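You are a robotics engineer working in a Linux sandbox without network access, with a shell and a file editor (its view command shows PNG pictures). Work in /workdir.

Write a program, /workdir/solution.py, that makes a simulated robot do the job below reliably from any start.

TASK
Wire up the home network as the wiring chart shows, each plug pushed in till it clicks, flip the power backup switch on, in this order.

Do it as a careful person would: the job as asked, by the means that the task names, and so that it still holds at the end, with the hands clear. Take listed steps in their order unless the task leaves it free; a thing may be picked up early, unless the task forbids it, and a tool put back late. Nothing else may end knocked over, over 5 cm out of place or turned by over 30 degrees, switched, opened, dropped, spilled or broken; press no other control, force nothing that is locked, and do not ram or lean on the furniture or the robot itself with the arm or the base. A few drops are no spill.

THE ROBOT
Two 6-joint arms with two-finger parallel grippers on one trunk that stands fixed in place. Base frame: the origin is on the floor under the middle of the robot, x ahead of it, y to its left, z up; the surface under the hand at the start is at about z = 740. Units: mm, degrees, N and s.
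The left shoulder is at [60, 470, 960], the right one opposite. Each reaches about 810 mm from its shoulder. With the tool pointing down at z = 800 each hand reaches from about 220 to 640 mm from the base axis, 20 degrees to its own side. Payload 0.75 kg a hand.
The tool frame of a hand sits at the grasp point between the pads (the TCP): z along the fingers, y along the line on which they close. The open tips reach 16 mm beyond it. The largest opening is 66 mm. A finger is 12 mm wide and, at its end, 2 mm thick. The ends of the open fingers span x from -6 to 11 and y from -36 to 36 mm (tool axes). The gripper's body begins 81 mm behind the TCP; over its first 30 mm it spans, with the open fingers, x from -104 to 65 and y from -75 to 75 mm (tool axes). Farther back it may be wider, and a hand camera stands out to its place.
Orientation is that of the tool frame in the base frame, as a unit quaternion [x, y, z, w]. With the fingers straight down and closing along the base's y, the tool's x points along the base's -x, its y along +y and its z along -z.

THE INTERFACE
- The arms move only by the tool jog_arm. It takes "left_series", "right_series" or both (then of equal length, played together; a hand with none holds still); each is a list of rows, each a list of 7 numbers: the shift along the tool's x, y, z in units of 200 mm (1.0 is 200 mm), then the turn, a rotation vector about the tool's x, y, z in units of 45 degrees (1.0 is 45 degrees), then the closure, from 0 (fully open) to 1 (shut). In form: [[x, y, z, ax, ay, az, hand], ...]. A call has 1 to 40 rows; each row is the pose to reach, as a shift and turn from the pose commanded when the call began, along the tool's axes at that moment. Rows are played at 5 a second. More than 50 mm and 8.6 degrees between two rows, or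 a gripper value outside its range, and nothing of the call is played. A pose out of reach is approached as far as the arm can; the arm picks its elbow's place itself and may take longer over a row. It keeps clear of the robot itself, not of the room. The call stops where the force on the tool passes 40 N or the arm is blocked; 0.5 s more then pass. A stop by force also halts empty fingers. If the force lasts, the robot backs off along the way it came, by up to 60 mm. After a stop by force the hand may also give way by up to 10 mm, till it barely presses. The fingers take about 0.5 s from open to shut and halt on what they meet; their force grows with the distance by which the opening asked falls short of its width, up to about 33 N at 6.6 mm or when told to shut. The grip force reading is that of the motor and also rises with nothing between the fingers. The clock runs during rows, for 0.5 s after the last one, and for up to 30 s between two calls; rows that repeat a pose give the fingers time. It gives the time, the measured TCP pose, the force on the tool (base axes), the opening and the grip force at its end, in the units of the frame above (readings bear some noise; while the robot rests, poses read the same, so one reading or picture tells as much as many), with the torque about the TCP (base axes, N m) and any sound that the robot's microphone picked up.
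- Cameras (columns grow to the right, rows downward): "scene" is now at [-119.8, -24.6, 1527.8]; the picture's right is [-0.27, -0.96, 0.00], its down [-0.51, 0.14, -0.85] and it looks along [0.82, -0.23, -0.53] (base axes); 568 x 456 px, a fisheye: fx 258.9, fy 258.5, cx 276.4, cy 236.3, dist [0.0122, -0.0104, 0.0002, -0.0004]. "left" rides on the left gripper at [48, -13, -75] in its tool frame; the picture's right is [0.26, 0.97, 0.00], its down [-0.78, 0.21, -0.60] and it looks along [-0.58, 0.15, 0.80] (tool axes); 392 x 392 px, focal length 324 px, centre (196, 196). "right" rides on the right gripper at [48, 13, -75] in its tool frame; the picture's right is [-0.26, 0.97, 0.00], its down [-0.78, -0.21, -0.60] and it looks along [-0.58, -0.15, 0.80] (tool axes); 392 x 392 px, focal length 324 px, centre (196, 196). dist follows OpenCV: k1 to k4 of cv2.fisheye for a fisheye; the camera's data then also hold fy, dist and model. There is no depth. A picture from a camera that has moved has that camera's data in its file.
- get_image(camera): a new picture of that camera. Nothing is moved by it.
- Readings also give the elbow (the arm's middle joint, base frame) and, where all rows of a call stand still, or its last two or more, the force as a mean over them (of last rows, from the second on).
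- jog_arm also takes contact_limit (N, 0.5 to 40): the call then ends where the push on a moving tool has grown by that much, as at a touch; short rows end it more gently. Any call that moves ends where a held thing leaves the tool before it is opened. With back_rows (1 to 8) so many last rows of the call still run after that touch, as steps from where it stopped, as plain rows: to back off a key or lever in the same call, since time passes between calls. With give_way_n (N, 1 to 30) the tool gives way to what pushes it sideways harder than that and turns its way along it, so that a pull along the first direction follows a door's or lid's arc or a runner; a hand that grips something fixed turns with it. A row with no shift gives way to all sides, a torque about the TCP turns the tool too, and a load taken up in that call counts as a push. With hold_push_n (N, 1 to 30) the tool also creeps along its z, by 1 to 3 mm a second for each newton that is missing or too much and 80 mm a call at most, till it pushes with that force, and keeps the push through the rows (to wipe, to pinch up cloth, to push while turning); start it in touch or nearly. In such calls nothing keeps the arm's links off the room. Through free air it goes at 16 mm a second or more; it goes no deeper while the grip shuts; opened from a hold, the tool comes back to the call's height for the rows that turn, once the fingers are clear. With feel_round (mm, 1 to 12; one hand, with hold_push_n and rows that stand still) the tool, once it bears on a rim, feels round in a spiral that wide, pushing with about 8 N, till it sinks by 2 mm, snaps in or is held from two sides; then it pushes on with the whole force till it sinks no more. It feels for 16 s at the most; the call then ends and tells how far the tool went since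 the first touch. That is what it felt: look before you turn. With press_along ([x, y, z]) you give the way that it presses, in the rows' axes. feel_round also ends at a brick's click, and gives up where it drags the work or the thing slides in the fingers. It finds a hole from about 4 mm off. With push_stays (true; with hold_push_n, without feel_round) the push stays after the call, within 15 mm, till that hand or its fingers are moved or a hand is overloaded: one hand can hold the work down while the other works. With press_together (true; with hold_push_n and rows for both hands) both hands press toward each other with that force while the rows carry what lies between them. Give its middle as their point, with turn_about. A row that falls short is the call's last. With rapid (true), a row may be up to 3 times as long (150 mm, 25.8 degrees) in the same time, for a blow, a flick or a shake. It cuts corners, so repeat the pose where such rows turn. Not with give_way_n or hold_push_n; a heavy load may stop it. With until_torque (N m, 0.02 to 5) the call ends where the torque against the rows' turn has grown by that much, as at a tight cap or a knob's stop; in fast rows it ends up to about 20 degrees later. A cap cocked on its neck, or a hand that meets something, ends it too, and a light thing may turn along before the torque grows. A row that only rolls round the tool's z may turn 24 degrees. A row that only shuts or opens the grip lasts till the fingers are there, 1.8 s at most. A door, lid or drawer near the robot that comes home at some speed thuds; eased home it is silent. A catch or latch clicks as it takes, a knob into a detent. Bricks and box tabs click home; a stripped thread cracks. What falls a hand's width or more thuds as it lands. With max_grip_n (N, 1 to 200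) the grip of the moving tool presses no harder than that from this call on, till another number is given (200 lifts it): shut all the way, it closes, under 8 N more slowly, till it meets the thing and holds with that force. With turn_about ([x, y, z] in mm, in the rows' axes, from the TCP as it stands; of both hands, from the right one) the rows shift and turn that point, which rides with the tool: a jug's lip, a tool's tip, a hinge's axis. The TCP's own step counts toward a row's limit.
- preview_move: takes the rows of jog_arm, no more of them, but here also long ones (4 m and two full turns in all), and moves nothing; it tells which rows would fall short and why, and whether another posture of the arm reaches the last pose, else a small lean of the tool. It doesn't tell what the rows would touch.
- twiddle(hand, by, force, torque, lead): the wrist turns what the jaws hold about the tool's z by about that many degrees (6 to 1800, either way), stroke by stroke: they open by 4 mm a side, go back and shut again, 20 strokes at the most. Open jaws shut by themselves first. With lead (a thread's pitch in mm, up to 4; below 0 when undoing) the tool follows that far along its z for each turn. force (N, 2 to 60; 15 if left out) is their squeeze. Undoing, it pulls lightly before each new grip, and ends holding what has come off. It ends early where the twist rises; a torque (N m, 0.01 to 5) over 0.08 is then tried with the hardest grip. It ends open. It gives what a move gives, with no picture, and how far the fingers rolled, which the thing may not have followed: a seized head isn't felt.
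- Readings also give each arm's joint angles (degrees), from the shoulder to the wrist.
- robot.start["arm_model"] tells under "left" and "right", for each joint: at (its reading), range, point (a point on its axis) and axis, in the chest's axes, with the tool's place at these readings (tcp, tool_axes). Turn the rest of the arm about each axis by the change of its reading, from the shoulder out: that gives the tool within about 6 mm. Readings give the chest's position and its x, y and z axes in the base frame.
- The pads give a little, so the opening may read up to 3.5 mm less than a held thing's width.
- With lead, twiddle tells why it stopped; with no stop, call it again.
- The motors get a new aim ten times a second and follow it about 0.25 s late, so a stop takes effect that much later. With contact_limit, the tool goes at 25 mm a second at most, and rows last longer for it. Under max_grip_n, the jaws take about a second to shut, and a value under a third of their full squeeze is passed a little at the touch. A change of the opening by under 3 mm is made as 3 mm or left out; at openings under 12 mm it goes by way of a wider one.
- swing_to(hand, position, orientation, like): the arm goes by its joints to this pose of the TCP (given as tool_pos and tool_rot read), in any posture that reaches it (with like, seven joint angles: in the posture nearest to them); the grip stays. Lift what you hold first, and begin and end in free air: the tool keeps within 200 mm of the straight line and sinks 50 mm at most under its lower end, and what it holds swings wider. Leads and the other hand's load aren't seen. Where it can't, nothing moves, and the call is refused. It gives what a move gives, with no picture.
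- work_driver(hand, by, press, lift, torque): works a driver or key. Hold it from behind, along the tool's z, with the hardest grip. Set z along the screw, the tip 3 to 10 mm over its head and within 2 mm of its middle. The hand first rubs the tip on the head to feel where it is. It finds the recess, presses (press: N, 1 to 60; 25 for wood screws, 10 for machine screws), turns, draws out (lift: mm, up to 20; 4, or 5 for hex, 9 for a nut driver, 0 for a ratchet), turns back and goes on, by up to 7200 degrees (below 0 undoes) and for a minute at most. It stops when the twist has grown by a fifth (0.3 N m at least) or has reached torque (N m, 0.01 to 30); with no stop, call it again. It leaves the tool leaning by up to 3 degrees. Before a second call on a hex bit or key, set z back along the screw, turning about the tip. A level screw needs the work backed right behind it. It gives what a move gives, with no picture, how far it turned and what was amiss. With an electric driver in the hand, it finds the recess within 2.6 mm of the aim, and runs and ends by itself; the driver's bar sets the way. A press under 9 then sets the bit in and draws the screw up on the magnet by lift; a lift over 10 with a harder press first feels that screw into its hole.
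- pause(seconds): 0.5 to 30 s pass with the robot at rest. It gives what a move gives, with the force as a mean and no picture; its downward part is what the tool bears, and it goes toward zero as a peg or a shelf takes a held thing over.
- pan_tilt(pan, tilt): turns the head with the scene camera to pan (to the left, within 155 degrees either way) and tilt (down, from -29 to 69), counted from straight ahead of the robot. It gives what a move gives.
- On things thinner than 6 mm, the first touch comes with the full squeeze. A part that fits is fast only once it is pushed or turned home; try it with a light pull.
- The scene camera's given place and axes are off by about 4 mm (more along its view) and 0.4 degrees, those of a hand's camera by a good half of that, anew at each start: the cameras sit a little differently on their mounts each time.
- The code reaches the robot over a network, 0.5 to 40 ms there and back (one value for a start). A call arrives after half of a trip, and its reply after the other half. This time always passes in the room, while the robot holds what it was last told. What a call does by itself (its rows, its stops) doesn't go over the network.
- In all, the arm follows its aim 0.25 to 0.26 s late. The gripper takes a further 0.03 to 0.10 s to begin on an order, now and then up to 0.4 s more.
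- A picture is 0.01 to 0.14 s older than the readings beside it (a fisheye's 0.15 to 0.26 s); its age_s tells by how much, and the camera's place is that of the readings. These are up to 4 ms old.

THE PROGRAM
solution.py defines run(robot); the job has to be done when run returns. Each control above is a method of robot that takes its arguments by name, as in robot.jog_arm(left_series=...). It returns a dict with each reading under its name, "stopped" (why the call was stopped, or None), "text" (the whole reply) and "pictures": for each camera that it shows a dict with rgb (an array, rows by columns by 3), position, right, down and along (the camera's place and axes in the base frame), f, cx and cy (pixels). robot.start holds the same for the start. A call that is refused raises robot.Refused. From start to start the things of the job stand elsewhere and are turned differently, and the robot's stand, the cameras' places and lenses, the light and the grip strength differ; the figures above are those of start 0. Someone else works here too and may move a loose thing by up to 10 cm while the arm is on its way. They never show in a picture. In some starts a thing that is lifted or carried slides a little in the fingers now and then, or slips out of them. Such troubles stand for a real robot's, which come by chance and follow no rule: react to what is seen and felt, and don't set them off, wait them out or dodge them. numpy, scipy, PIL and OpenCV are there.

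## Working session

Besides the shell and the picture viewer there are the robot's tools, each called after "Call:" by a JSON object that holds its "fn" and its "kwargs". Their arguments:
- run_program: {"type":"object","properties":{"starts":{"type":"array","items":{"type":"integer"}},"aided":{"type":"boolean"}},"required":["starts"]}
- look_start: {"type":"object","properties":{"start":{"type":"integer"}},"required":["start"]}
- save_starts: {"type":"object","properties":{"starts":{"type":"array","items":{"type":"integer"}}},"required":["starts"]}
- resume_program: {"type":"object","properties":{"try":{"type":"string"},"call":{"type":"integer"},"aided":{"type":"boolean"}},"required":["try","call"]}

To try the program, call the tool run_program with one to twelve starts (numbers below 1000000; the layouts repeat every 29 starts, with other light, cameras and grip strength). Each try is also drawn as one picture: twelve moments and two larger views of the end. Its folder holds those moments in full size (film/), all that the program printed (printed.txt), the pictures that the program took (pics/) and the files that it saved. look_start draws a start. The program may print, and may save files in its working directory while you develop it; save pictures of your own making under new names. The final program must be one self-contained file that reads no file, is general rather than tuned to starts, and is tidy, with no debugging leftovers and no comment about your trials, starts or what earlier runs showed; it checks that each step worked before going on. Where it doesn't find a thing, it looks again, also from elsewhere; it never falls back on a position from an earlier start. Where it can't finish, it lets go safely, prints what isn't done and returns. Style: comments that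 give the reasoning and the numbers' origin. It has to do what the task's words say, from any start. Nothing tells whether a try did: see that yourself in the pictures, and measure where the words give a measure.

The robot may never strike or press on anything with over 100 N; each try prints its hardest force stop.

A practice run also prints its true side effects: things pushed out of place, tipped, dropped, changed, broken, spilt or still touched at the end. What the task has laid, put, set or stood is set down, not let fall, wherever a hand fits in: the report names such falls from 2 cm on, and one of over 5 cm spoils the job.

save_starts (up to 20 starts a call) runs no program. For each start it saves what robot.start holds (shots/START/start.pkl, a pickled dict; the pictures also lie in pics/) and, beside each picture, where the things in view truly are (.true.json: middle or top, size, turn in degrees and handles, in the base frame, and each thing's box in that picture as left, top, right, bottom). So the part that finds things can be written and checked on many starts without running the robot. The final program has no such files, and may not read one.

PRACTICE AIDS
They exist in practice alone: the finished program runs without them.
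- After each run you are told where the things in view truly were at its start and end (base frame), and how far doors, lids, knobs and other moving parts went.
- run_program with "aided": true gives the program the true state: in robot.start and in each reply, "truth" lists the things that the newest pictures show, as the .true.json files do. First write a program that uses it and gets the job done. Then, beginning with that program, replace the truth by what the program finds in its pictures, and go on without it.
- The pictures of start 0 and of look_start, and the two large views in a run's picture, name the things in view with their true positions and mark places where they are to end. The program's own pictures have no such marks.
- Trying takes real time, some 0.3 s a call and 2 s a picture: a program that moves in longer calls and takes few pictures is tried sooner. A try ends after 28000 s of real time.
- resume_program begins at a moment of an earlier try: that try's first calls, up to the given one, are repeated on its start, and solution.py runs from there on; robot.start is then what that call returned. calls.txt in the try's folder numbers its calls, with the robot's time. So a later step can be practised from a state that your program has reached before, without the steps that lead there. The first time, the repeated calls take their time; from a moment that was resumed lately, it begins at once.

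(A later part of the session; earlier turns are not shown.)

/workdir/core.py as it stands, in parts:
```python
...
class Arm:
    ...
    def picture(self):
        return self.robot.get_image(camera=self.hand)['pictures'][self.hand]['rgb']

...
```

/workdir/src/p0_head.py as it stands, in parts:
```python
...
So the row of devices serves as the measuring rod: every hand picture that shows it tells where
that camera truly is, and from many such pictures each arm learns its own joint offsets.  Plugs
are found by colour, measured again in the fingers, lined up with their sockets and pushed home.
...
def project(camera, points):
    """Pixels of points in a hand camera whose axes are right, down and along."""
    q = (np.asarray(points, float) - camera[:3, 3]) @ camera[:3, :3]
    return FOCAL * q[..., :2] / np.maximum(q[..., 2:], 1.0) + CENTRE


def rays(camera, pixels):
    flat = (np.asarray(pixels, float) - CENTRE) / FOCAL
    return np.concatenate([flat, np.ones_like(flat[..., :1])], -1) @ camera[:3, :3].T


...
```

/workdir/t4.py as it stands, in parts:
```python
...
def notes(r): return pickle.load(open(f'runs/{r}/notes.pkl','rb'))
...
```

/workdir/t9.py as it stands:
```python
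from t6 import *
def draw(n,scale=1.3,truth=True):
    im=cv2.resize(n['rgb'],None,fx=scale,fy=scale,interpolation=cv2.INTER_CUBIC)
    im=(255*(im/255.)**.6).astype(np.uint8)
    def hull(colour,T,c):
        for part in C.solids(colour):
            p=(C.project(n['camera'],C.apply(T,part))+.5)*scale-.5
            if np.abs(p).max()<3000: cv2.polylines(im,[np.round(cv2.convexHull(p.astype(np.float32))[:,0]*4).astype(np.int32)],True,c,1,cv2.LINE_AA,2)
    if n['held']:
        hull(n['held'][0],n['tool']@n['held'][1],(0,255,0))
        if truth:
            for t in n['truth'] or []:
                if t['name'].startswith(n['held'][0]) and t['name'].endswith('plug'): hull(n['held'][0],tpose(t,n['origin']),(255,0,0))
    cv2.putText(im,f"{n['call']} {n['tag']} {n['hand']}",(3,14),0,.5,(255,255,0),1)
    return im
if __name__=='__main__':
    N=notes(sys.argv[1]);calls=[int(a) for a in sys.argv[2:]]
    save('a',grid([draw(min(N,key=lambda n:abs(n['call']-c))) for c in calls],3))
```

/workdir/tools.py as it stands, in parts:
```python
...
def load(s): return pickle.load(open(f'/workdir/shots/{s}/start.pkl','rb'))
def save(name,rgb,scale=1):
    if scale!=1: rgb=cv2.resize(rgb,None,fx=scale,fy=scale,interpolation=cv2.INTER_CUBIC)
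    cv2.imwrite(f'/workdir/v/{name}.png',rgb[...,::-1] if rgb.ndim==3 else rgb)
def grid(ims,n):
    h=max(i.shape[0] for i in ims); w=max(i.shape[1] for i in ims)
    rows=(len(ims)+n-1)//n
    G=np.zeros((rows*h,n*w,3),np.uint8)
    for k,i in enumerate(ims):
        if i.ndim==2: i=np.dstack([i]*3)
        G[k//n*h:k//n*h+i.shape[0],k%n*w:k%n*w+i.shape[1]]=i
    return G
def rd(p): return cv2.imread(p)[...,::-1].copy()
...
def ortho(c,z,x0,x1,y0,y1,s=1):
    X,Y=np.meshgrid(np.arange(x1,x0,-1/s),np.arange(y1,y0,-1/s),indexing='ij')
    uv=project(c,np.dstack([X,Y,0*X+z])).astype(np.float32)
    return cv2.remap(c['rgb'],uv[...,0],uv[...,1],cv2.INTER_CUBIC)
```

Call:
{"fn": "run_program", "kwargs": {"starts": [0,1,2,3,4,5,6,7], "aided": true}}

```text
start 0: the program ran to its end; ended at 1195 s after 902 calls; force stops 0; side effects: none; picture: runs/020_start0/film.png
truly, at the start (base frame, mm): yellow network lead middle [392.0, 312.0, 743.0]; yellow network plug middle [526.0, 315.0, 746.0], turned -99.0 degrees; yellow network plug middle [515.0, 254.0, 746.0], turned -102.0 degrees; orange power lead middle [365.0, 107.0, 743.0]; orange power plug middle [456.0, 146.0, 746.0], turned -84.0 degrees; orange power plug middle [462.0, 85.0, 746.0], turned -84.0 degrees; black power lead middle [297.0, 338.0, 745.0]; black power plug middle [392.0, 361.0, 746.0], turned -91.0 degrees; black power plug middle [387.0, 338.0, 750.0], turned -71.0 degrees; blue network lead middle [290.0, -149.0, 743.0]; blue network plug middle [398.0, -131.0, 746.0], turned -97.0 degrees; blue network plug middle [391.0, -192.0, 746.0], turned -97.0 degrees; purple usb lead middle [396.0, -240.0, 743.0]; purple usb plug middle [505.0, -246.0, 745.0], turned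 -111.0 degrees; green audio lead middle [390.0, -56.0, 743.0]; green audio plug middle [507.0, -28.0, 745.0], turned -91.0 degrees
truly, at the end (base frame, mm): yellow network lead middle [426.0, 248.0, 759.0]; orange power lead middle [441.0, 306.0, 766.0]; orange power plug middle [534.0, 341.0, 780.0], turned -90.0 degrees; orange power plug middle [534.0, 270.0, 780.0], turned -90.0 degrees; black power lead middle [433.0, 238.0, 757.0]; black power plug middle [534.0, 220.0, 779.0], turned -90.0 degrees; blue network lead middle [434.0, 0.0, 760.0]; purple usb lead middle [471.0, -12.0, 764.0]; purple usb plug middle [464.0, -109.0, 745.0], turned -168.0 degrees; green audio lead middle [485.0, -155.0, 777.0]; memory module middle [400.0, -615.0, 769.0], turned -90.0 degrees; memory module middle [444.0, -615.0, 769.0], turned -90.0 degrees; network card middle [484.0, -612.0, 778.0], turned -90.0 degrees; wiring chart middle [786.0, 43.0, 923.0], turned -92.0 degrees; graphics card middle [540.0, -614.0, 782.0], turned -90.0 degrees; slotted foam holder middle [518.0, -615.0, 754.0], turned -90.0 degrees
truly, parts that move: power backup switch turns from -11 (shut) to 11 (open) degrees: -11 at the start, -11 to -11 on the way, -11 at the end
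orange plug: the plug would not go in
seated 12 903 calls

start 1: the program ran to its end; ended at 1108 s after 834 calls; force stops 3, the hardest at 40 N; side effects: net green lead is still touched; picture: runs/020_start1/film.png
truly, at the start (base frame, mm): yellow network lead middle [300.0, 190.0, 743.0]; yellow network plug middle [422.0, 249.0, 746.0], turned -78.0 degrees; yellow network plug middle [435.0, 188.0, 746.0], turned -78.0 degrees; orange power lead middle [364.0, 115.0, 743.0]; orange power plug middle [456.0, 150.0, 746.0], turned -87.0 degrees; orange power plug middle [459.0, 88.0, 746.0], turned -87.0 degrees; black power lead middle [386.0, 343.0, 743.0]; black power plug middle [469.0, 396.0, 746.0], turned -76.0 degrees; black power plug middle [484.0, 336.0, 746.0], turned -76.0 degrees; blue network lead middle [330.0, -161.0, 743.0]; blue network plug middle [441.0, -163.0, 746.0], turned -107.0 degrees; blue network plug middle [422.0, -222.0, 746.0], turned -107.0 degrees; purple usb lead middle [392.0, -340.0, 743.0]; purple usb plug middle [475.0, -270.0, 745.0], turned -66.0 degrees; purple usb plug middle [500.0, -327.0, 745.0], turned -66.0 degrees; green audio lead middle [304.0, -13.0, 743.0]
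truly, at the end (base frame, mm): yellow network lead middle [460.0, 279.0, 767.0]; orange power lead middle [443.0, 292.0, 766.0]; black power lead middle [493.0, 288.0, 769.0]; blue network lead middle [460.0, -97.0, 755.0]; blue network plug middle [494.0, 31.0, 746.0], turned -44.0 degrees; purple usb lead middle [451.0, -183.0, 768.0]; green audio lead middle [490.0, -247.0, 796.0]; green audio plug middle [539.0, -242.0, 801.0], turned -21.0 degrees; green audio plug middle [536.0, -307.0, 780.0], turned -90.0 degrees; network card middle [484.0, -612.0, 778.0], turned -90.0 degrees; graphics card middle [540.0, -614.0, 782.0], turned -90.0 degrees; disk drive middle [588.0, -615.0, 786.0], turned -90.0 degrees; slotted foam holder middle [518.0, -615.0, 754.0], turned -90.0 degrees; blue tape gun middle [412.0, 614.0, 769.0], turned 10.0 degrees; memory module middle [444.0, -615.0, 769.0], turned -90.0 degrees; disk drive middle [634.0, -615.0, 786.0], turned -90.0 degrees
truly, parts that move: power backup switch turns from -11 (shut) to 11 (open) degrees: -11 at the start, -11 to -11 on the way, -11 at the end
seated 12 835 calls

start 2: the program ran to its end; ended at 1331 s after 987 calls; force stops 0; side effects: none; picture: runs/020_start2/film.png
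truly, at the start (base frame, mm): yellow network lead middle [334.0, 132.0, 743.0]; yellow network plug middle [469.0, 127.0, 746.0], turned -106.0 degrees; yellow network plug middle [452.0, 67.0, 746.0], turned -106.0 degrees; orange power lead middle [413.0, 3.0, 743.0]; orange power plug middle [511.0, 14.0, 746.0], turned -102.0 degrees; orange power plug middle [499.0, -47.0, 746.0], turned -102.0 degrees; black power lead middle [419.0, 359.0, 743.0]; black power plug middle [517.0, 369.0, 746.0], turned -103.0 degrees; black power plug middle [504.0, 309.0, 746.0], turned -103.0 degrees; blue network lead middle [324.0, -277.0, 743.0]; blue network plug middle [430.0, -245.0, 746.0], turned -90.0 degrees; blue network plug middle [430.0, -307.0, 746.0], turned -90.0 degrees; purple usb lead middle [404.0, -394.0, 743.0]; purple usb plug middle [495.0, -335.0, 745.0], turned -74.0 degrees; purple usb plug middle [513.0, -395.0, 745.0], turned -74.0 degrees; green audio lead middle [387.0, -126.0, 743.0]
truly, at the end (base frame, mm): yellow network lead middle [427.0, 144.0, 763.0]; orange power lead middle [441.0, 198.0, 769.0]; orange power plug middle [531.0, 240.0, 779.0], turned -88.0 degrees; orange power plug middle [534.0, 170.0, 780.0], turned -90.0 degrees; black power lead middle [443.0, 91.0, 763.0]; black power plug middle [533.0, 120.0, 781.0], turned -91.0 degrees; blue network lead middle [435.0, -105.0, 762.0]; blue network plug middle [535.0, -146.0, 780.0], turned -89.0 degrees; purple usb lead middle [442.0, -218.0, 770.0]; purple usb plug middle [533.0, -189.0, 781.0], turned -92.0 degrees; green audio lead middle [427.0, -320.0, 761.0]; green audio plug middle [536.0, -234.0, 780.0], turned -90.0 degrees; wiring chart middle [791.0,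 -82.0, 923.0], turned -91.0 degrees; blue tape gun middle [412.0, 514.0, 769.0], turned 10.0 degrees; brown carton back bottom flap middle [289.0, 765.0, 751.0], turned to 0.0 degrees (shut 90.0, open 0.0); brown carton back wall middle [378.0, 765.0, 751.0], turned to 178.0 degrees (shut 90.0, open 0.0)
truly, parts that move: power backup switch turns from -11 (shut) to 11 (open) degrees: -11 at the start, -11 to -11 on the way, -11 at the end; brown carton back bottom flap turns from 90 (shut) to 0 (open) degrees: 0 at the start, 0 to 0 on the way, 0 at the end; brown carton back wall turns from 90 (shut) to 0 (open) degrees: 178 at the start, 178 to 178 on the way, 178 at the end; brown carton back top flap turns from 90 (shut) to 0 (open) degrees: 0 at the start, 0 to 0 on the way, 0 at the end; brown carton right wall turns from 90 (shut) to 0 (open) degrees: 2 at the start, 2 to 2 on the way, 2 at the end
black plug: the plug has shifted in the fingers
black plug: the plug would not go in
seated 12 988 calls

start 3: the program ran to its end; ended at 1317 s after 974 calls; force stops 1, the hardest at 40 N; side effects: net black lead b is still touched; net black lead is still touched; picture: runs/020_start3/film.png
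truly, at the start (base frame, mm): yellow network lead middle [316.0, 170.0, 743.0]; yellow network plug middle [448.0, 197.0, 746.0], turned -92.0 degrees; yellow network plug middle [447.0, 135.0, 746.0], turned -92.0 degrees; orange power lead middle [416.0, -25.0, 743.0]; orange power plug middle [477.0, 52.0, 746.0], turned -56.0 degrees; orange power plug middle [511.0, 1.0, 746.0], turned -56.0 degrees; black power lead middle [385.0, 285.0, 743.0]; black power plug middle [480.0, 313.0, 746.0], turned -92.0 degrees; black power plug middle [478.0, 251.0, 746.0], turned -92.0 degrees; blue network lead middle [413.0, -236.0, 744.0]; blue network plug middle [510.0, -222.0, 746.0], turned -111.0 degrees; blue network plug middle [520.0, -291.0, 746.0], turned -103.0 degrees; purple usb lead middle [265.0, -336.0, 743.0]; purple usb plug middle [367.0, -300.0, 745.0], turned -87.0 degrees; purple usb plug middle [370.0, -362.0, 745.0], turned -87.0 degrees; green audio lead middle [385.0, -176.0, 744.0]
truly, at the end (base frame, mm): yellow network lead middle [426.0, 199.0, 760.0]; yellow network plug middle [535.0, 57.0, 780.0], turned -91.0 degrees; orange power lead middle [471.0, 221.0, 773.0]; black power lead middle [475.0, 124.0, 789.0]; black power plug middle [533.0, 171.0, 780.0], turned -92.0 degrees; black power plug middle [531.0, 97.0, 783.0], turned -77.0 degrees; blue network lead middle [402.0, -78.0, 752.0]; blue network plug middle [429.0, 45.0, 746.0], turned -36.0 degrees; purple usb lead middle [433.0, -203.0, 767.0]; green audio lead middle [427.0, -271.0, 761.0]; power backup switch middle [606.0, 195.0, 811.0], turned to -11.0 degrees (shut -11.0, open 11.0); wiring chart middle [797.0, -33.0, 923.0], turned -91.0 degrees
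truly, parts that move: power backup switch turns from -11 (shut) to 11 (open) degrees: -11 at the start, -11 to -11 on the way, -11 at the end
blue plug: the plug would not go in
yellow plug: the plug would not go in
^^^^^^^^^^^^^^^^^^^^^^^^^^^^^^^^^^
  File "solution.py", line 714, in aim
    stopped = self.command([(self.angles + self.lag + angles) / 2, angles, angles])['stopped']
              ~~~~~~~~~~~~^^^^^^^^^^^^^^^^^^^^^^^^^^^^^^^^^^^^^^^^^^^^^^^^^^^^^^^^^
  File "solution.py", line 676, in command
    return self.jog(rows, **options)
           ~~~~~~~~^^^^^^^^^^^^^^^^^
  File "solution.py", line 668, in jog
    self.read(self.robot.jog_arm(**{self.hand + '_series': rows}, **options))
              ~~~~~~~~~~~~~~~~~~^^^^^^^^^^^^^^^^^^^^^^^^^^^^^^^^^^^^^^^^^^^^
  File "solution.py", line 1501, in g
    r=f(**k); s.log.append((n,k,r)); return r
           ~~~~~~~~~~~~^^
Refused: row 1 steps farther than a row can; nothing moved

start 4: the program ran to its end; ended at 1114 s after 824 calls; force stops 1, the hardest at 40 N; side effects: none; picture: runs/020_start4/film.png
truly, at the start (base frame, mm): yellow network lead middle [364.0, 279.0, 743.0]; yellow network plug middle [499.0, 272.0, 746.0], turned -107.0 degrees; yellow network plug middle [481.0, 212.0, 746.0], turned -107.0 degrees; orange power lead middle [345.0, 115.0, 743.0]; orange power plug middle [443.0, 132.0, 746.0], turned -98.0 degrees; orange power plug middle [434.0, 70.0, 746.0], turned -98.0 degrees; black power lead middle [339.0, 360.0, 743.0]; black power plug middle [438.0, 369.0, 746.0], turned -103.0 degrees; black power plug middle [424.0, 309.0, 746.0], turned -103.0 degrees; blue network lead middle [276.0, -151.0, 743.0]; blue network plug middle [385.0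, -137.0, 746.0], turned -99.0 degrees; blue network plug middle [375.0, -199.0, 746.0], turned -99.0 degrees; purple usb lead middle [324.0, -280.0, 743.0]; purple usb plug middle [427.0, -246.0, 745.0], turned -88.0 degrees; purple usb plug middle [429.0, -308.0, 745.0], turned -88.0 degrees; green audio lead middle [328.0, -17.0, 743.0]
truly, at the end (base frame, mm): yellow network lead middle [426.0, 249.0, 760.0]; yellow network plug middle [535.0, 108.0, 780.0], turned -92.0 degrees; orange power lead middle [441.0, 306.0, 767.0]; black power lead middle [442.0, 186.0, 761.0]; black power plug middle [534.0, 151.0, 780.0], turned -90.0 degrees; blue network lead middle [433.0, 8.0, 761.0]; blue network plug middle [535.0, 63.0, 780.0], turned -90.0 degrees; blue network plug middle [535.0, -46.0, 780.0], turned -90.0 degrees; purple usb lead middle [466.0, -77.0, 769.0]; purple usb plug middle [511.0, 92.0, 772.0], turned -2.0 degrees; green audio lead middle [440.0, -208.0, 772.0]; green audio plug middle [536.0, -134.0, 780.0], turned -90.0 degrees; wiring chart middle [797.0, 33.0, 923.0], turned -91.0 degrees; blue tape gun middle [412.0, 614.0, 769.0], turned 10.0 degrees
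truly, parts that move: power backup switch turns from -11 (shut) to 11 (open) degrees: -11 at the start, -11 to -11 on the way, -11 at the end
seated 12 825 calls

start 5: the program ran to its end; ended at 1202 s after 857 calls; force stops 0; side effects: none; picture: runs/020_start5/film.png
truly, at the start (base frame, mm): yellow network lead middle [353.0, 287.0, 743.0]; yellow network plug middle [478.0, 337.0, 746.0], turned -81.0 degrees; yellow network plug middle [487.0, 276.0, 746.0], turned -82.0 degrees; orange power lead middle [368.0, 43.0, 743.0]; orange power plug middle [450.0, 99.0, 746.0], turned -74.0 degrees; orange power plug middle [467.0, 39.0, 746.0], turned -74.0 degrees; black power lead middle [285.0, 312.0, 744.0]; black power plug middle [369.0, 364.0, 746.0], turned -76.0 degrees; black power plug middle [384.0, 303.0, 746.0], turned -77.0 degrees; blue network lead middle [303.0, -78.0, 743.0]; blue network plug middle [406.0, -118.0, 746.0], turned -127.0 degrees; blue network plug middle [368.0, -167.0, 746.0], turned -127.0 degrees; purple usb lead middle [394.0, -274.0, 743.0]; purple usb plug middle [502.0, -282.0, 745.0], turned -110.0 degrees; green audio lead middle [389.0, -77.0, 748.0]; green audio plug middle [499.0, -29.0, 745.0], turned -82.0 degrees
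truly, at the end (base frame, mm): yellow network lead middle [427.0, 252.0, 760.0]; orange power lead middle [472.0, 277.0, 774.0]; black power lead middle [442.0, 192.0, 764.0]; blue network lead middle [401.0, -4.0, 752.0]; purple usb lead middle [441.0, -28.0, 766.0]; purple usb plug middle [401.0, -141.0, 760.0], turned 172.0 degrees; green audio lead middle [432.0, -201.0, 758.0]; green audio plug middle [535.0, -307.0, 780.0], turned -91.0 degrees; blue tape gun middle [412.0, 614.0, 769.0], turned 10.0 degrees; memory module middle [400.0, -615.0, 769.0], turned -90.0 degrees; memory module middle [444.0, -615.0, 769.0], turned -90.0 degrees; network card middle [484.0, -612.0, 778.0], turned -90.0 degrees; graphics card middle [540.0, -614.0, 782.0], turned -90.0 degrees; slotted foam holder middle [518.0, -615.0, 754.0], turned -90.0 degrees; disk drive middle [588.0, -615.0, 786.0], turned -90.0 degrees; brown carton back bottom flap middle [289.0, 865.0, 751.0], turned to 0.0 degrees (shut 90.0, open 0.0)
truly, parts that move: power backup switch turns from -11 (shut) to 11 (open) degrees: -11 at the start, -11 to -11 on the way, -11 at the end; brown carton back bottom flap turns from 90 (shut) to 0 (open) degrees: 0 at the start, 0 to 0 on the way, 0 at the end
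blue plug: the fingers closed to 0.0 mm
blue plug: the fingers closed to 15.4 mm
blue plug: the fingers closed to 9.0 mm
seated 11 858 calls

start 6: the program ran to its end; ended at 1010 s after 744 calls; force stops 0; side effects: none; picture: runs/020_start6/film.png
truly, at the start (base frame, mm): yellow network lead middle [324.0, 202.0, 743.0]; yellow network plug middle [441.0, 268.0, 746.0], turned -74.0 degrees; yellow network plug middle [458.0, 208.0, 746.0], turned -74.0 degrees; orange power lead middle [431.0, 59.0, 743.0]; orange power plug middle [495.0, 134.0, 746.0], turned -58.0 degrees; orange power plug middle [528.0, 81.0, 746.0], turned -58.0 degrees; black power lead middle [405.0, 384.0, 743.0]; black power plug middle [503.0, 402.0, 746.0], turned -61.0 degrees; blue network lead middle [282.0, -44.0, 743.0]; blue network plug middle [392.0, -25.0, 746.0], turned -97.0 degrees; blue network plug middle [382.0, -90.0, 749.0], turned -98.0 degrees; purple usb lead middle [306.0, -293.0, 743.0]; purple usb plug middle [413.0, -276.0, 745.0], turned -98.0 degrees; purple usb plug middle [405.0, -338.0, 745.0], turned -98.0 degrees; green audio lead middle [393.0, -136.0, 743.0]; green audio plug middle [485.0, -58.0, 745.0], turned -64.0 degrees
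truly, at the end (base frame, mm): yellow network lead middle [390.0, 233.0, 751.0]; orange power lead middle [442.0, 304.0, 763.0]; orange power plug middle [534.0, 270.0, 780.0], turned -90.0 degrees; black power lead middle [407.0, 240.0, 761.0]; blue network lead middle [432.0, 9.0, 766.0]; purple usb lead middle [433.0, -156.0, 771.0]; green audio lead middle [449.0, -180.0, 774.0]; memory module middle [400.0, -615.0, 769.0], turned -90.0 degrees; memory module middle [444.0, -615.0, 769.0], turned -90.0 degrees; network card middle [484.0, -612.0, 778.0], turned -90.0 degrees; graphics card middle [540.0, -614.0, 782.0], turned -90.0 degrees; slotted foam holder middle [518.0, -615.0, 754.0], turned -90.0 degrees; wiring chart middle [788.0, 10.0, 923.0], turned -87.0 degrees; blue tape gun middle [412.0, 614.0, 769.0], turned 10.0 degrees; disk drive middle [588.0, -615.0, 786.0], turned -90.0 degrees; disk drive middle [634.0, -615.0, 786.0], turned -90.0 degrees
truly, parts that move: power backup switch turns from -11 (shut) to 11 (open) degrees: -11 at the start, -11 to -11 on the way, -11 at the end
seated 12 745 calls

start 7: the program ran to its end; ended at 2425 s after 1806 calls; force stops 6, the hardest at 40 N; side effects: none; picture: runs/020_start7/film.png
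truly, at the start (base frame, mm): yellow network lead middle [376.0, 317.0, 743.0]; yellow network plug middle [503.0, 276.0, 746.0], turned -120.0 degrees; yellow network plug middle [472.0, 222.0, 746.0], turned -119.0 degrees; orange power lead middle [323.0, 87.0, 745.0]; orange power plug middle [413.0, 126.0, 746.0], turned -86.0 degrees; orange power plug middle [419.0, 63.0, 746.0], turned -85.0 degrees; black power lead middle [300.0, 279.0, 744.0]; black power plug middle [383.0, 333.0, 746.0], turned -82.0 degrees; black power plug middle [402.0, 241.0, 746.0], turned -95.0 degrees; blue network lead middle [413.0, -137.0, 743.0]; blue network plug middle [520.0, -111.0, 746.0], turned -93.0 degrees; blue network plug middle [517.0, -173.0, 746.0], turned -92.0 degrees; purple usb lead middle [256.0, -278.0, 743.0]; purple usb plug middle [361.0, -251.0, 745.0], turned -92.0 degrees; purple usb plug middle [358.0, -313.0, 745.0], turned -92.0 degrees; green audio lead middle [362.0, 32.0, 743.0]
truly, at the end (base frame, mm): yellow network lead middle [426.0, 247.0, 760.0]; yellow network plug middle [535.0, 107.0, 780.0], turned -91.0 degrees; orange power lead middle [441.0, 307.0, 765.0]; black power lead middle [441.0, 187.0, 765.0]; black power plug middle [534.0, 220.0, 780.0], turned -90.0 degrees; black power plug middle [533.0, 151.0, 779.0], turned -90.0 degrees; blue network lead middle [433.0, 9.0, 761.0]; blue network plug middle [535.0, 63.0, 780.0], turned -90.0 degrees; blue network plug middle [536.0, -46.0, 780.0], turned -90.0 degrees; purple usb lead middle [434.0, -154.0, 760.0]; green audio lead middle [437.0, -184.0, 759.0]; green audio plug middle [504.0, -15.0, 747.0], turned -31.0 degrees; green audio plug middle [536.0, -307.0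, 780.0], turned -91.0 degrees; memory module middle [400.0, -615.0, 769.0], turned -90.0 degrees; memory module middle [444.0, -615.0, 769.0], turned -90.0 degrees; network card middle [484.0, -612.0, 778.0], turned -90.0 degrees
truly, parts that move: power backup switch turns from -11 (shut) to 11 (open) degrees: -11 at the start, -11 to -11 on the way, -11 at the end
green plug: the plug would not go in
green plug: the plug would not go in
green plug: the plug would not go in
green plug: the plug would not go in
green plug: the plug would not go in
green plug: the plug would not go in
green plug: the plug would not go in
green plug: the plug would not go in
seated 11 1807 calls
```

```bash
cd /workdir; python tr.py 020 | cut -c1-150; cat > t13.py <<'EOF'
import pickle,sys,glob,collections
for d in sorted(glob.glob(f'runs/{sys.argv[1]}*')):
    L=pickle.load(open(d+'/log.pkl','rb'))
    print(d[5:],[(i,str(r['heard'])[:14]) for i,(n,k,r) in enumerate(L) if r.get('heard') and 'snap' not in str(r['heard'])],'stops',[(i,r['stopped'][:12]) for i,(n,k,r) in enumerate(L) if r.get('stopped')])
EOF
python t13.py 020
```

```text
020_start0 [900] H 12 m 1 b 0
   [392] blue [-144 -241] yaw -17 pri 4.3 right p26 None room [13 4] cov 10 end 1 [-17 1 -2] lay [-150 -128] 2
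   [630] orange [-92 61] yaw 6 pri 4.2 left p22 None room [0 2] cov 7 end 1 [6 1 1] lay [-140 168] 46
   [661] orange [-140 169] yaw 46 pri 4.4 left p22 None room [1 2] cov 3 end 1 [46 -2 3] lay [-120 200] 48
   [746] orange [-110 109] yaw -47 pri 3.3 left p22 185 room [1 2] cov 2 end 2 [-47 7 0] s s s !plug would not go in lay [-80 176] -21
020_start1 [832] H 12 m 2 b 3
   [48] SWEEP 0 n=11
   [519] blue [-109 -248] yaw -18 pri 2.1 right p26 None room [14 14] cov 0 end 1 [-18 2 -4] lay [-170 -48] 56
   [552] blue [-169 -45] yaw 55 pri 0.3 left p25 -22 room [14 14] cov 0 end 1 [56 6 0] s m H
020_start2 [985] H 12 m 0 b 2
   [124] blue [-120 -230] yaw -0 pri 0.1 right p38 -22 room [14 14] cov 0 end 1 [0 -1 0] s H
   [208] yellow [-99 83] yaw -17 pri 0.8 left p42 22 room [14 0] cov 0 end 1 [-17 1 1] s s H
   [321] black [-44 324] yaw -12 pri -0.3 left p30 66 room [14 14] cov 0 end 1 [-12 0 5] s H
   [669] black [-62 274] yaw 40 pri 7.7 left p22 135 room [12 2] cov 10 end 2 [39 -3 10] !plug has shifted in the fing lay [-130 320] 68
   [701] black [-125 302] yaw 79 pri 1.7 left p22 135 room [14 2] cov 0 end 2 [81 12 6] b s s s !plug would not go in lay [-140 304] 84
   [873] SWEEP 1 n=2
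020_start3 [972] H 11 m 1 b 0
   [275] green [-80 -147] yaw 56 pri 0.5 right p22 -219 room [14 14] cov 0 end 2 [56 3 0] s H
   [362] blue [-49 -260] yaw 13 pri 1.2 right p42 -22 room [14 14] cov 0 end 1 [12 1 -4] s s s !plug would not go in lay [-130 8] 35
   [760] yellow [-89 100] yaw -51 pri 1.2 left p30 22 room [4 14] cov 0 end 2 [-51 3 1] s s s !plug would not go in lay [-120 80] -64
   [882] yellow [-121 78] yaw -69 pri 2.6 left p30 22 room [1 14] cov 0 end 2 [-63 2 0] s H
   [968] blue [-120 10] yaw 54 pri 2.8 right p42 -22 room [14 14] cov 0 end 2 [55 0 5]
020_start4 [822] H 12 m 2 b 0
   [277] green [-114 -102] yaw 61 pri 1.0 right p22 -219 room [14 14] cov 0 end 2 [60 6 -4] s s H
   [692] blue [-162 -226] yaw -11 pri 3.5 right p26 None room [0 0] cov 4 end 1 [-12 1 -1] lay [-160 -168] -12
020_start5 [857] H 11 m 1 b 0
   [587] blue [-150 -227] yaw -48 pri 1.7 left p42 -22 room [0 0] cov 7 end 1 [-48 1 0] s H
   [675] blue [-152 -225] yaw -72 pri 8.8 right p38 -131 room [2 4] cov 7 end 2 [-72 -1 -2] !fingers closed to 0.0 mm
   [696] blue [-119 -218] yaw -63 pri 11.7 right p38 None room [0 0] cov 18 end 2 [-64 2 -1] !fingers closed to 15.4 mm
   [717] blue [-137 -233] yaw -74 pri 13.2 right p38 None room [0 0] cov 11 end 2 [-75 -1 1] !fingers closed to 9.0 mm
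   [739] SWEEP 1 n=0
   [753] SWEEP 2 n=0
   [766] SWEEP 3 n=0
   [779] SWEEP 4 n=0
   [792] SWEEP 5 n=0
   [805] SWEEP 6 n=0
   [818] SWEEP 7 n=0
   [831] SWEEP 8 n=0
   [844] SWEEP 9 n=0
020_start6 [742] H 12 m 1 b 1
   [657] SWEEP 1 n=1
   [672] orange [-84 100] yaw -49 pri 4.3 left p22 None room [3 0] cov 1 end 2 [-48 1 2] lay [-180 56] -85
020_start7 [1806] H 11 m 2 b 3
   [330] green [-80 -134] yaw 55 pri 2.5 right p22 -219 room [14 14] cov 0 end 2 [54 6 -11] s s s !plug would not go in lay [-130 -112] 74
   [455] blue [-32 -196] yaw 5 pri 1.9 right p25 None room [14 14] cov 0 end 1 [4 0 -2] lay [-130 -64] 24
   [546] orange [-138 59] yaw -66 pri 1.4 left p22 185 room [3 14] cov 2 end 2 [-65 7 0] s H
   [626] blue [-127 -58] yaw 50 pri 2.3 right p26 None room [14 14] cov 0 end 1 [50 0 0] lay [-150 -40] 40
   [760] green [-208 -138] yaw 94 pri 1.6 right p22 -219 room [14 14] cov 0 end 2 [93 4 -6] s s s !plug would not go in lay [-180 -144] 84
   [875] green [-177 -141] yaw 86 pri 3.1 right p22 -219 room [14 14] cov 0 end 2 [85 5 -5] m s s s !plug would not go in lay [-130 -152] 70
   [1016] green [-128 -151] yaw 70 pri 4.5 right p22 -219 room [14 14] cov 0 end 2 [69 8 -9] s s b s !plug would not go in lay [-130 -152] 71
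   [1149] green [-127 -151] yaw 71 pri 6.0 right p22 -219 room [14 14] cov 0 end 2 [70 7 -5] s s s !plug would not go in lay [-130 -152] 72
   [1264] green [-129 -152] yaw 72 pri 7.5 right p22 -219 room [14 14] cov 0 end 2 [71 8 -6] m s s s !plug would not go in lay [-130 -152] 72
   [1399] green [-127 -150] yaw 73 pri 9.0 right p22 -219 room [14 14] cov 0 end 2 [72 6 -10] s s s !plug would not go in lay [-120 -152] 70
   [1519] green [-119 -152] yaw 70 pri 10.5 right p22 -219 room [14 14] cov 0 end 2 [69 7 -10] s s s !plug would not go in lay [-120 -152] 70
   [1747] SWEEP 1 n=1
   [1752] SWEEP 2 n=1
   [1758] SWEEP 3 n=1
   [1760] SWEEP 4 n=1
   [1768] SWEEP 5 n=1
   [1776] SWEEP 6 n=1
   [1782] SWEEP 7 n=1
   [1790] SWEEP 8 n=1
   [1798] SWEEP 9 n=1
020_start0 [(408, 'pop'), (647, 'pop')] stops []
020_start1 [(374, 'pop'), (780, 'pop'), (789, 'pop'), (808, 'pop')] stops [(776, 'stopped in r'), (778, 'stopped in r'), (780, 'stopped in r')]
020_start2 [] stops []
020_start3 [] stops [(965, 'stopped in r')]
020_start4 [(356, 'pop'), (706, 'pop')] stops [(321, 'stopped in r')]
020_start5 [(603, 'pop')] stops []
020_start6 [(691, 'pop, pop')] stops []
020_start7 [(1505, 'pop')] stops [(374, 'stopped in r'), (939, 'stopped in r'), (999, 'stopped in r'), (1058, 'stopped in r'), (1132, 'stopped in r'), (1218, 'stopped in r')]
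```

```bash
cd /workdir; cat > t14.py <<'EOF'
from t9 import *
ims=[]
for a in sys.argv[2:]:
    s,c=a.split(':');N=notes(f'{sys.argv[1]}_start{s}');c=int(c)
    b=[n for n in N if n['call']<c];l=[n for n in b if n['tag']=='look'][-1]
    f=[n for n in N if n['call']>c]
    for n in (l,b[-1],f[0]):
        im=draw(n,1,False);cv2.putText(im,f's{s} ev{c}',(3,385),0,.5,(255,255,0),1);ims.append(cv2.resize(im,None,fx=.72,fy=.72,interpolation=cv2.INTER_AREA))
save('a',grid(ims,6))
EOF
python t14.py 020 0:408 0:647 1:374 1:780 4:356 4:706 5:603 6:691 7:1505; for a in 1:374 1:780 4:356 7:1505; do awk -F'[][]' -v c=${a#*:} '$2>=c-45 && $2<c+30 && !/held/' runs/020_start${a%:*}/trace.txt | cut -c1-110; echo; done
```

```text
[351]   push home [0. 0.] [0.1 0.3] x 0.6
[358] TAKE orange [-92.  63.] yaw -2 cost 1.8 pri 1.8 left p22 256 room [1 0] cov 2 end 1
[362]   lies [-2 -1  7] err [ 0.4 -1.1  0.4 -1. ] (('modem', '9V'), 26)
[387]   push blocked [0. 0.] None x -10.8

[749]   push home [0. 0.] [-0.5  0.1] x 0.2
[759] TAKE green [ -55. -228.] yaw -7 cost 0.2 pri 0.2 right p22 -392.5 room [12 14] cov 0 end 2
[764]   lies [-8  1  0] err [-1.3 -0.2  1.9  1. ] (('desk speaker', 'IN'), 26)
[780]   push blocked [0. 0.] None x -63.9
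[804]   push blocked [0. 0.] None x -15.5

[322]   push stuck [0. 0.] [-0.  -0.2] x -4.6
[354]   push stuck [0. 1.] [0.1 0.8] x -0.2
[384]   push home [ 0.   -0.75] [-0.3 -0.5] x -0.1

[1472]   push stuck [ 0.   -0.75] [ 0.2 -0.3] x -5.5
[1503]   push stuck [-0.25 -0.75] [ 1.3 -1.3] x 0.1
[1505]   SETBACK the plug would not go in
[1505]   lay [-120. -152.] 70
[1519] TAKE green [-119. -152.] yaw 70 cost 0.2 pri 10.5 right p22 -219 room [14 14] cov 0 end 2
[1523]   lies [ 69   7 -10] err None (('mini computer', 'AUDIO'), 27)
```

View /workdir/v/a.png

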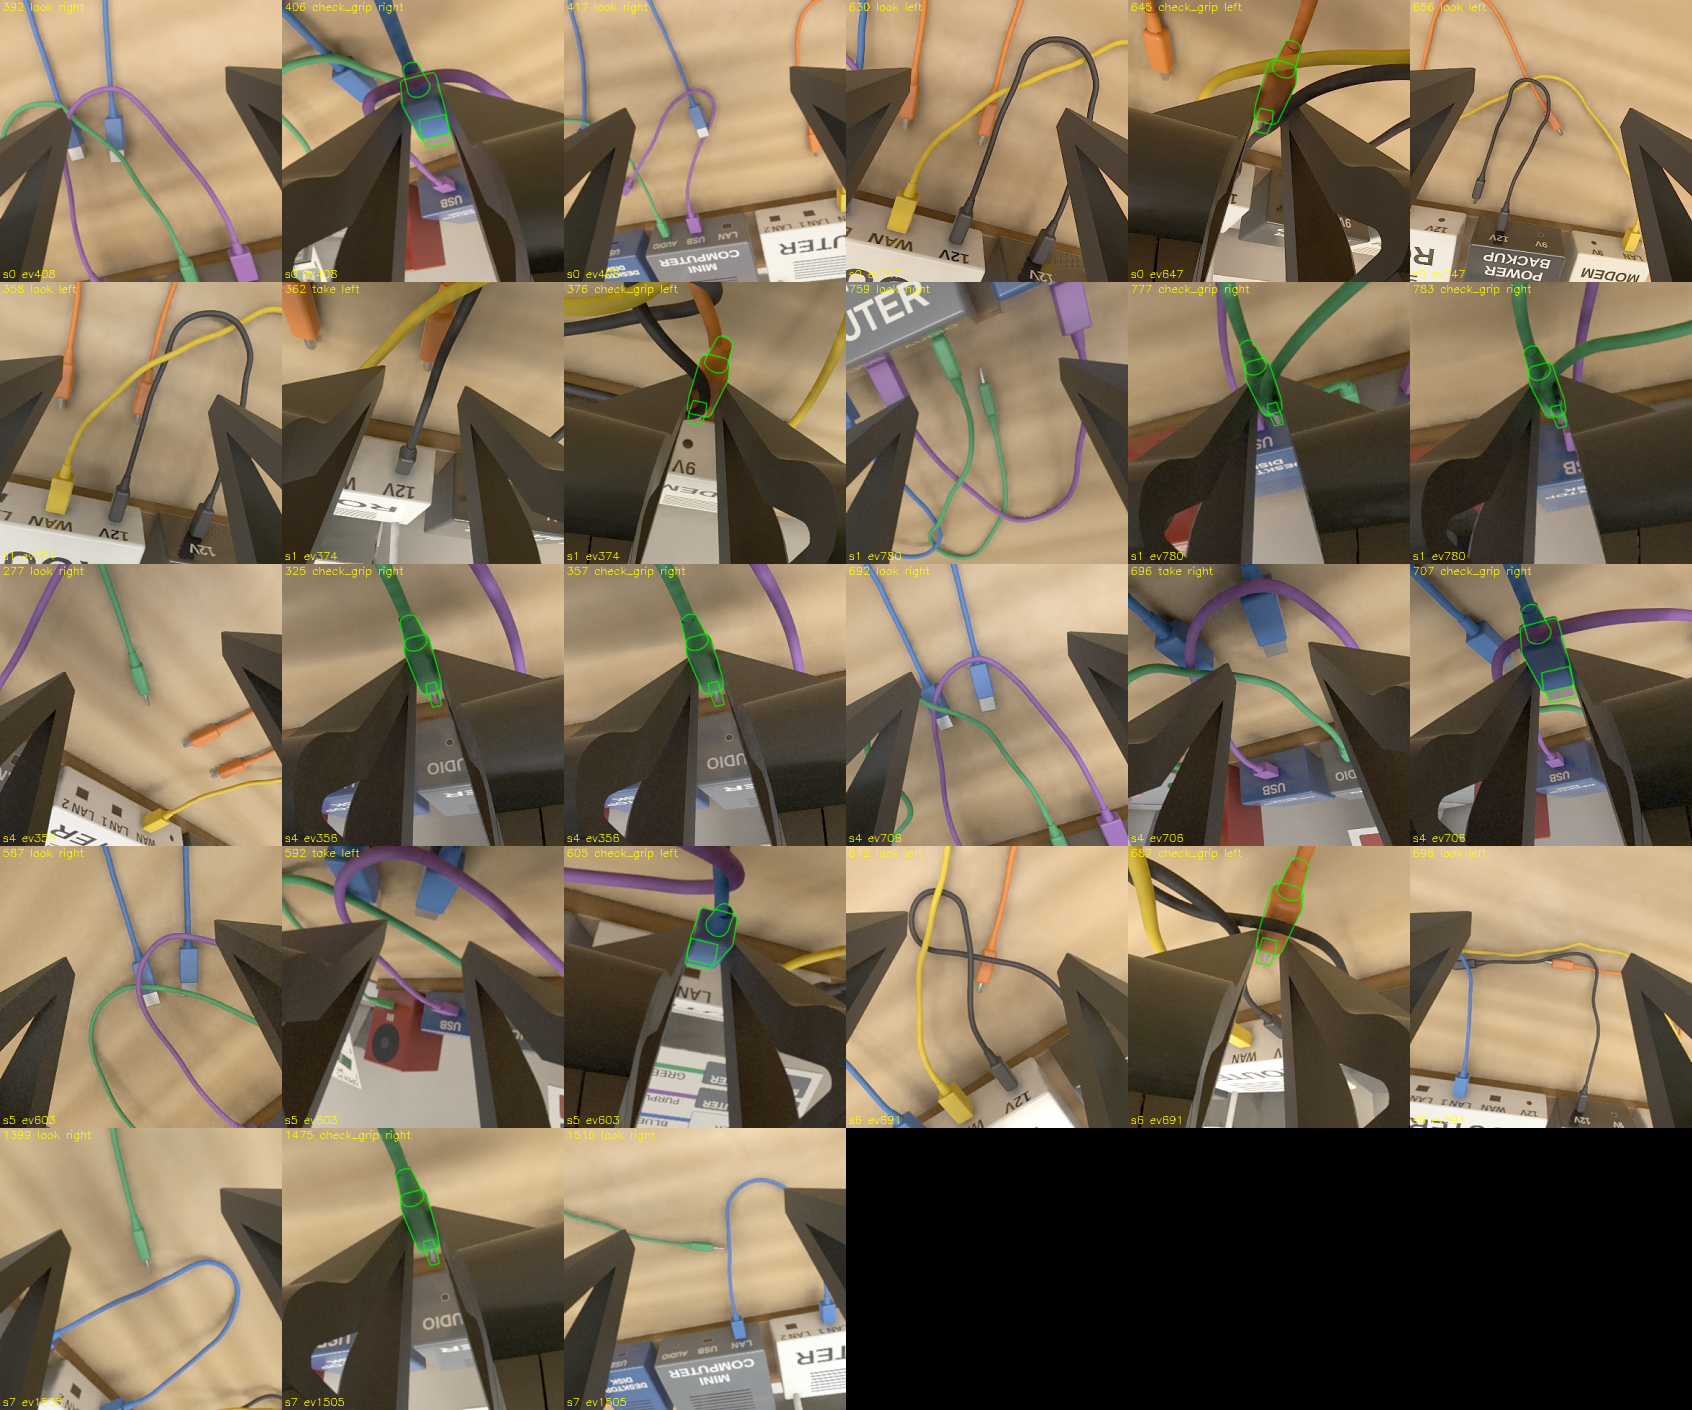

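```bash
cd /workdir; python - <<'EOF'
from tools import *
ims=[]
for s in (0,3):
    L=pickle.load(open(f'runs/020_start{s}/log.pkl','rb'))
    c=[r for n,k,r in L if n=='get_image' and k['camera']=='scene'][0]['pictures']['scene']
    o=ortho(c,740,-50,700,-650,650,.65)
    for x in (100,200,300): cv2.line(o,(0,int((700-x)*.65)),(30,int((700-x)*.65)),(255,0,0),1);cv2.putText(o,str(x),(32,int((700-x)*.65)),0,.4,(255,0,0))
    ims.append(o)
ims.append(rd('runs/020_start0/film/'+sorted(os.listdir('runs/020_start0/film'))[0]))
print(os.listdir('runs/020_start0/film')[:20],ims[-1].shape)
save('a',grid(ims,2))
EOF
```

```text
['06_418s.png', '04_193s.png', '07_604s.png', '03_138s.png', '01_45s.png', '00_0s.png', '08_706s.png', '02_82s.png', '11_1195s.png', '05_305s.png', '10_1019s.png', '09_871s.png'] (400, 640, 3)
```

View /workdir/v/a.png

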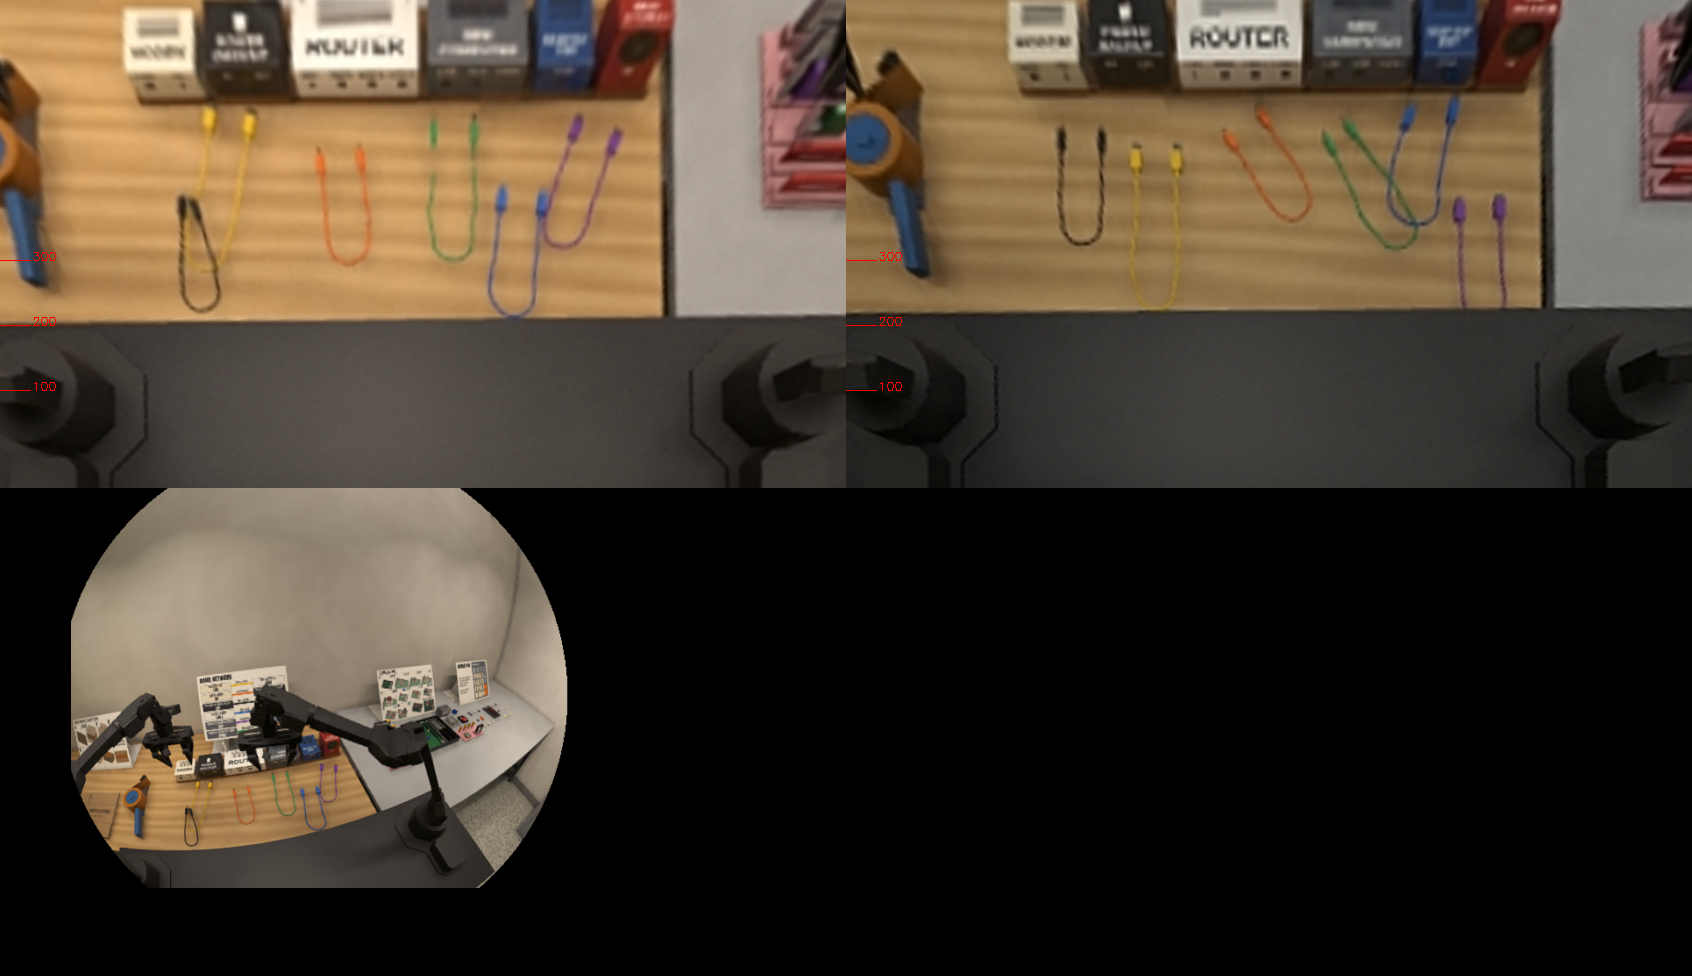

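```bash
cd /workdir; python - <<'EOF'
from t9 import *
A=[]
for s in (0,3,5,7):
    for n in notes(f'020_start{s}'):
        c=n['camera'];A.append((C.rays(c,[[0,0],[391,0],[0,391],[391,391]])@[1,0,0]).min()*(c[2,3])/.8+c[0,3]);A[-1]=(A[-1],s,n)
A.sort(key=lambda a:a[0]);ims=[]
for v,s,n in A[:60:8]:
    im=draw(n,1,False)
    for x in (200,150,100):
        p=C.project(n['camera'],np.c_[np.full(50,x-548),np.linspace(-450,450,50),np.zeros(50)])
        cv2.polylines(im,[p.clip(-2000,2000).astype(np.int32)],False,(255,0,0),1)
    ims.append(im);print(s,n['call'],n['camera'][:3,3].round())
save('a',grid(ims,4))
EOF
```

```text
5 857 [-268.  405.  283.]
5 855 [-267.  257.  288.]
5 794 [-267. -267.  284.]
5 801 [-263.  105.  287.]
5 831 [-144.  348.  284.]
7 1697 [-244. -363.  290.]
5 770 [-197. -197.  286.]
7 1754 [ -88. -368.  283.]
```

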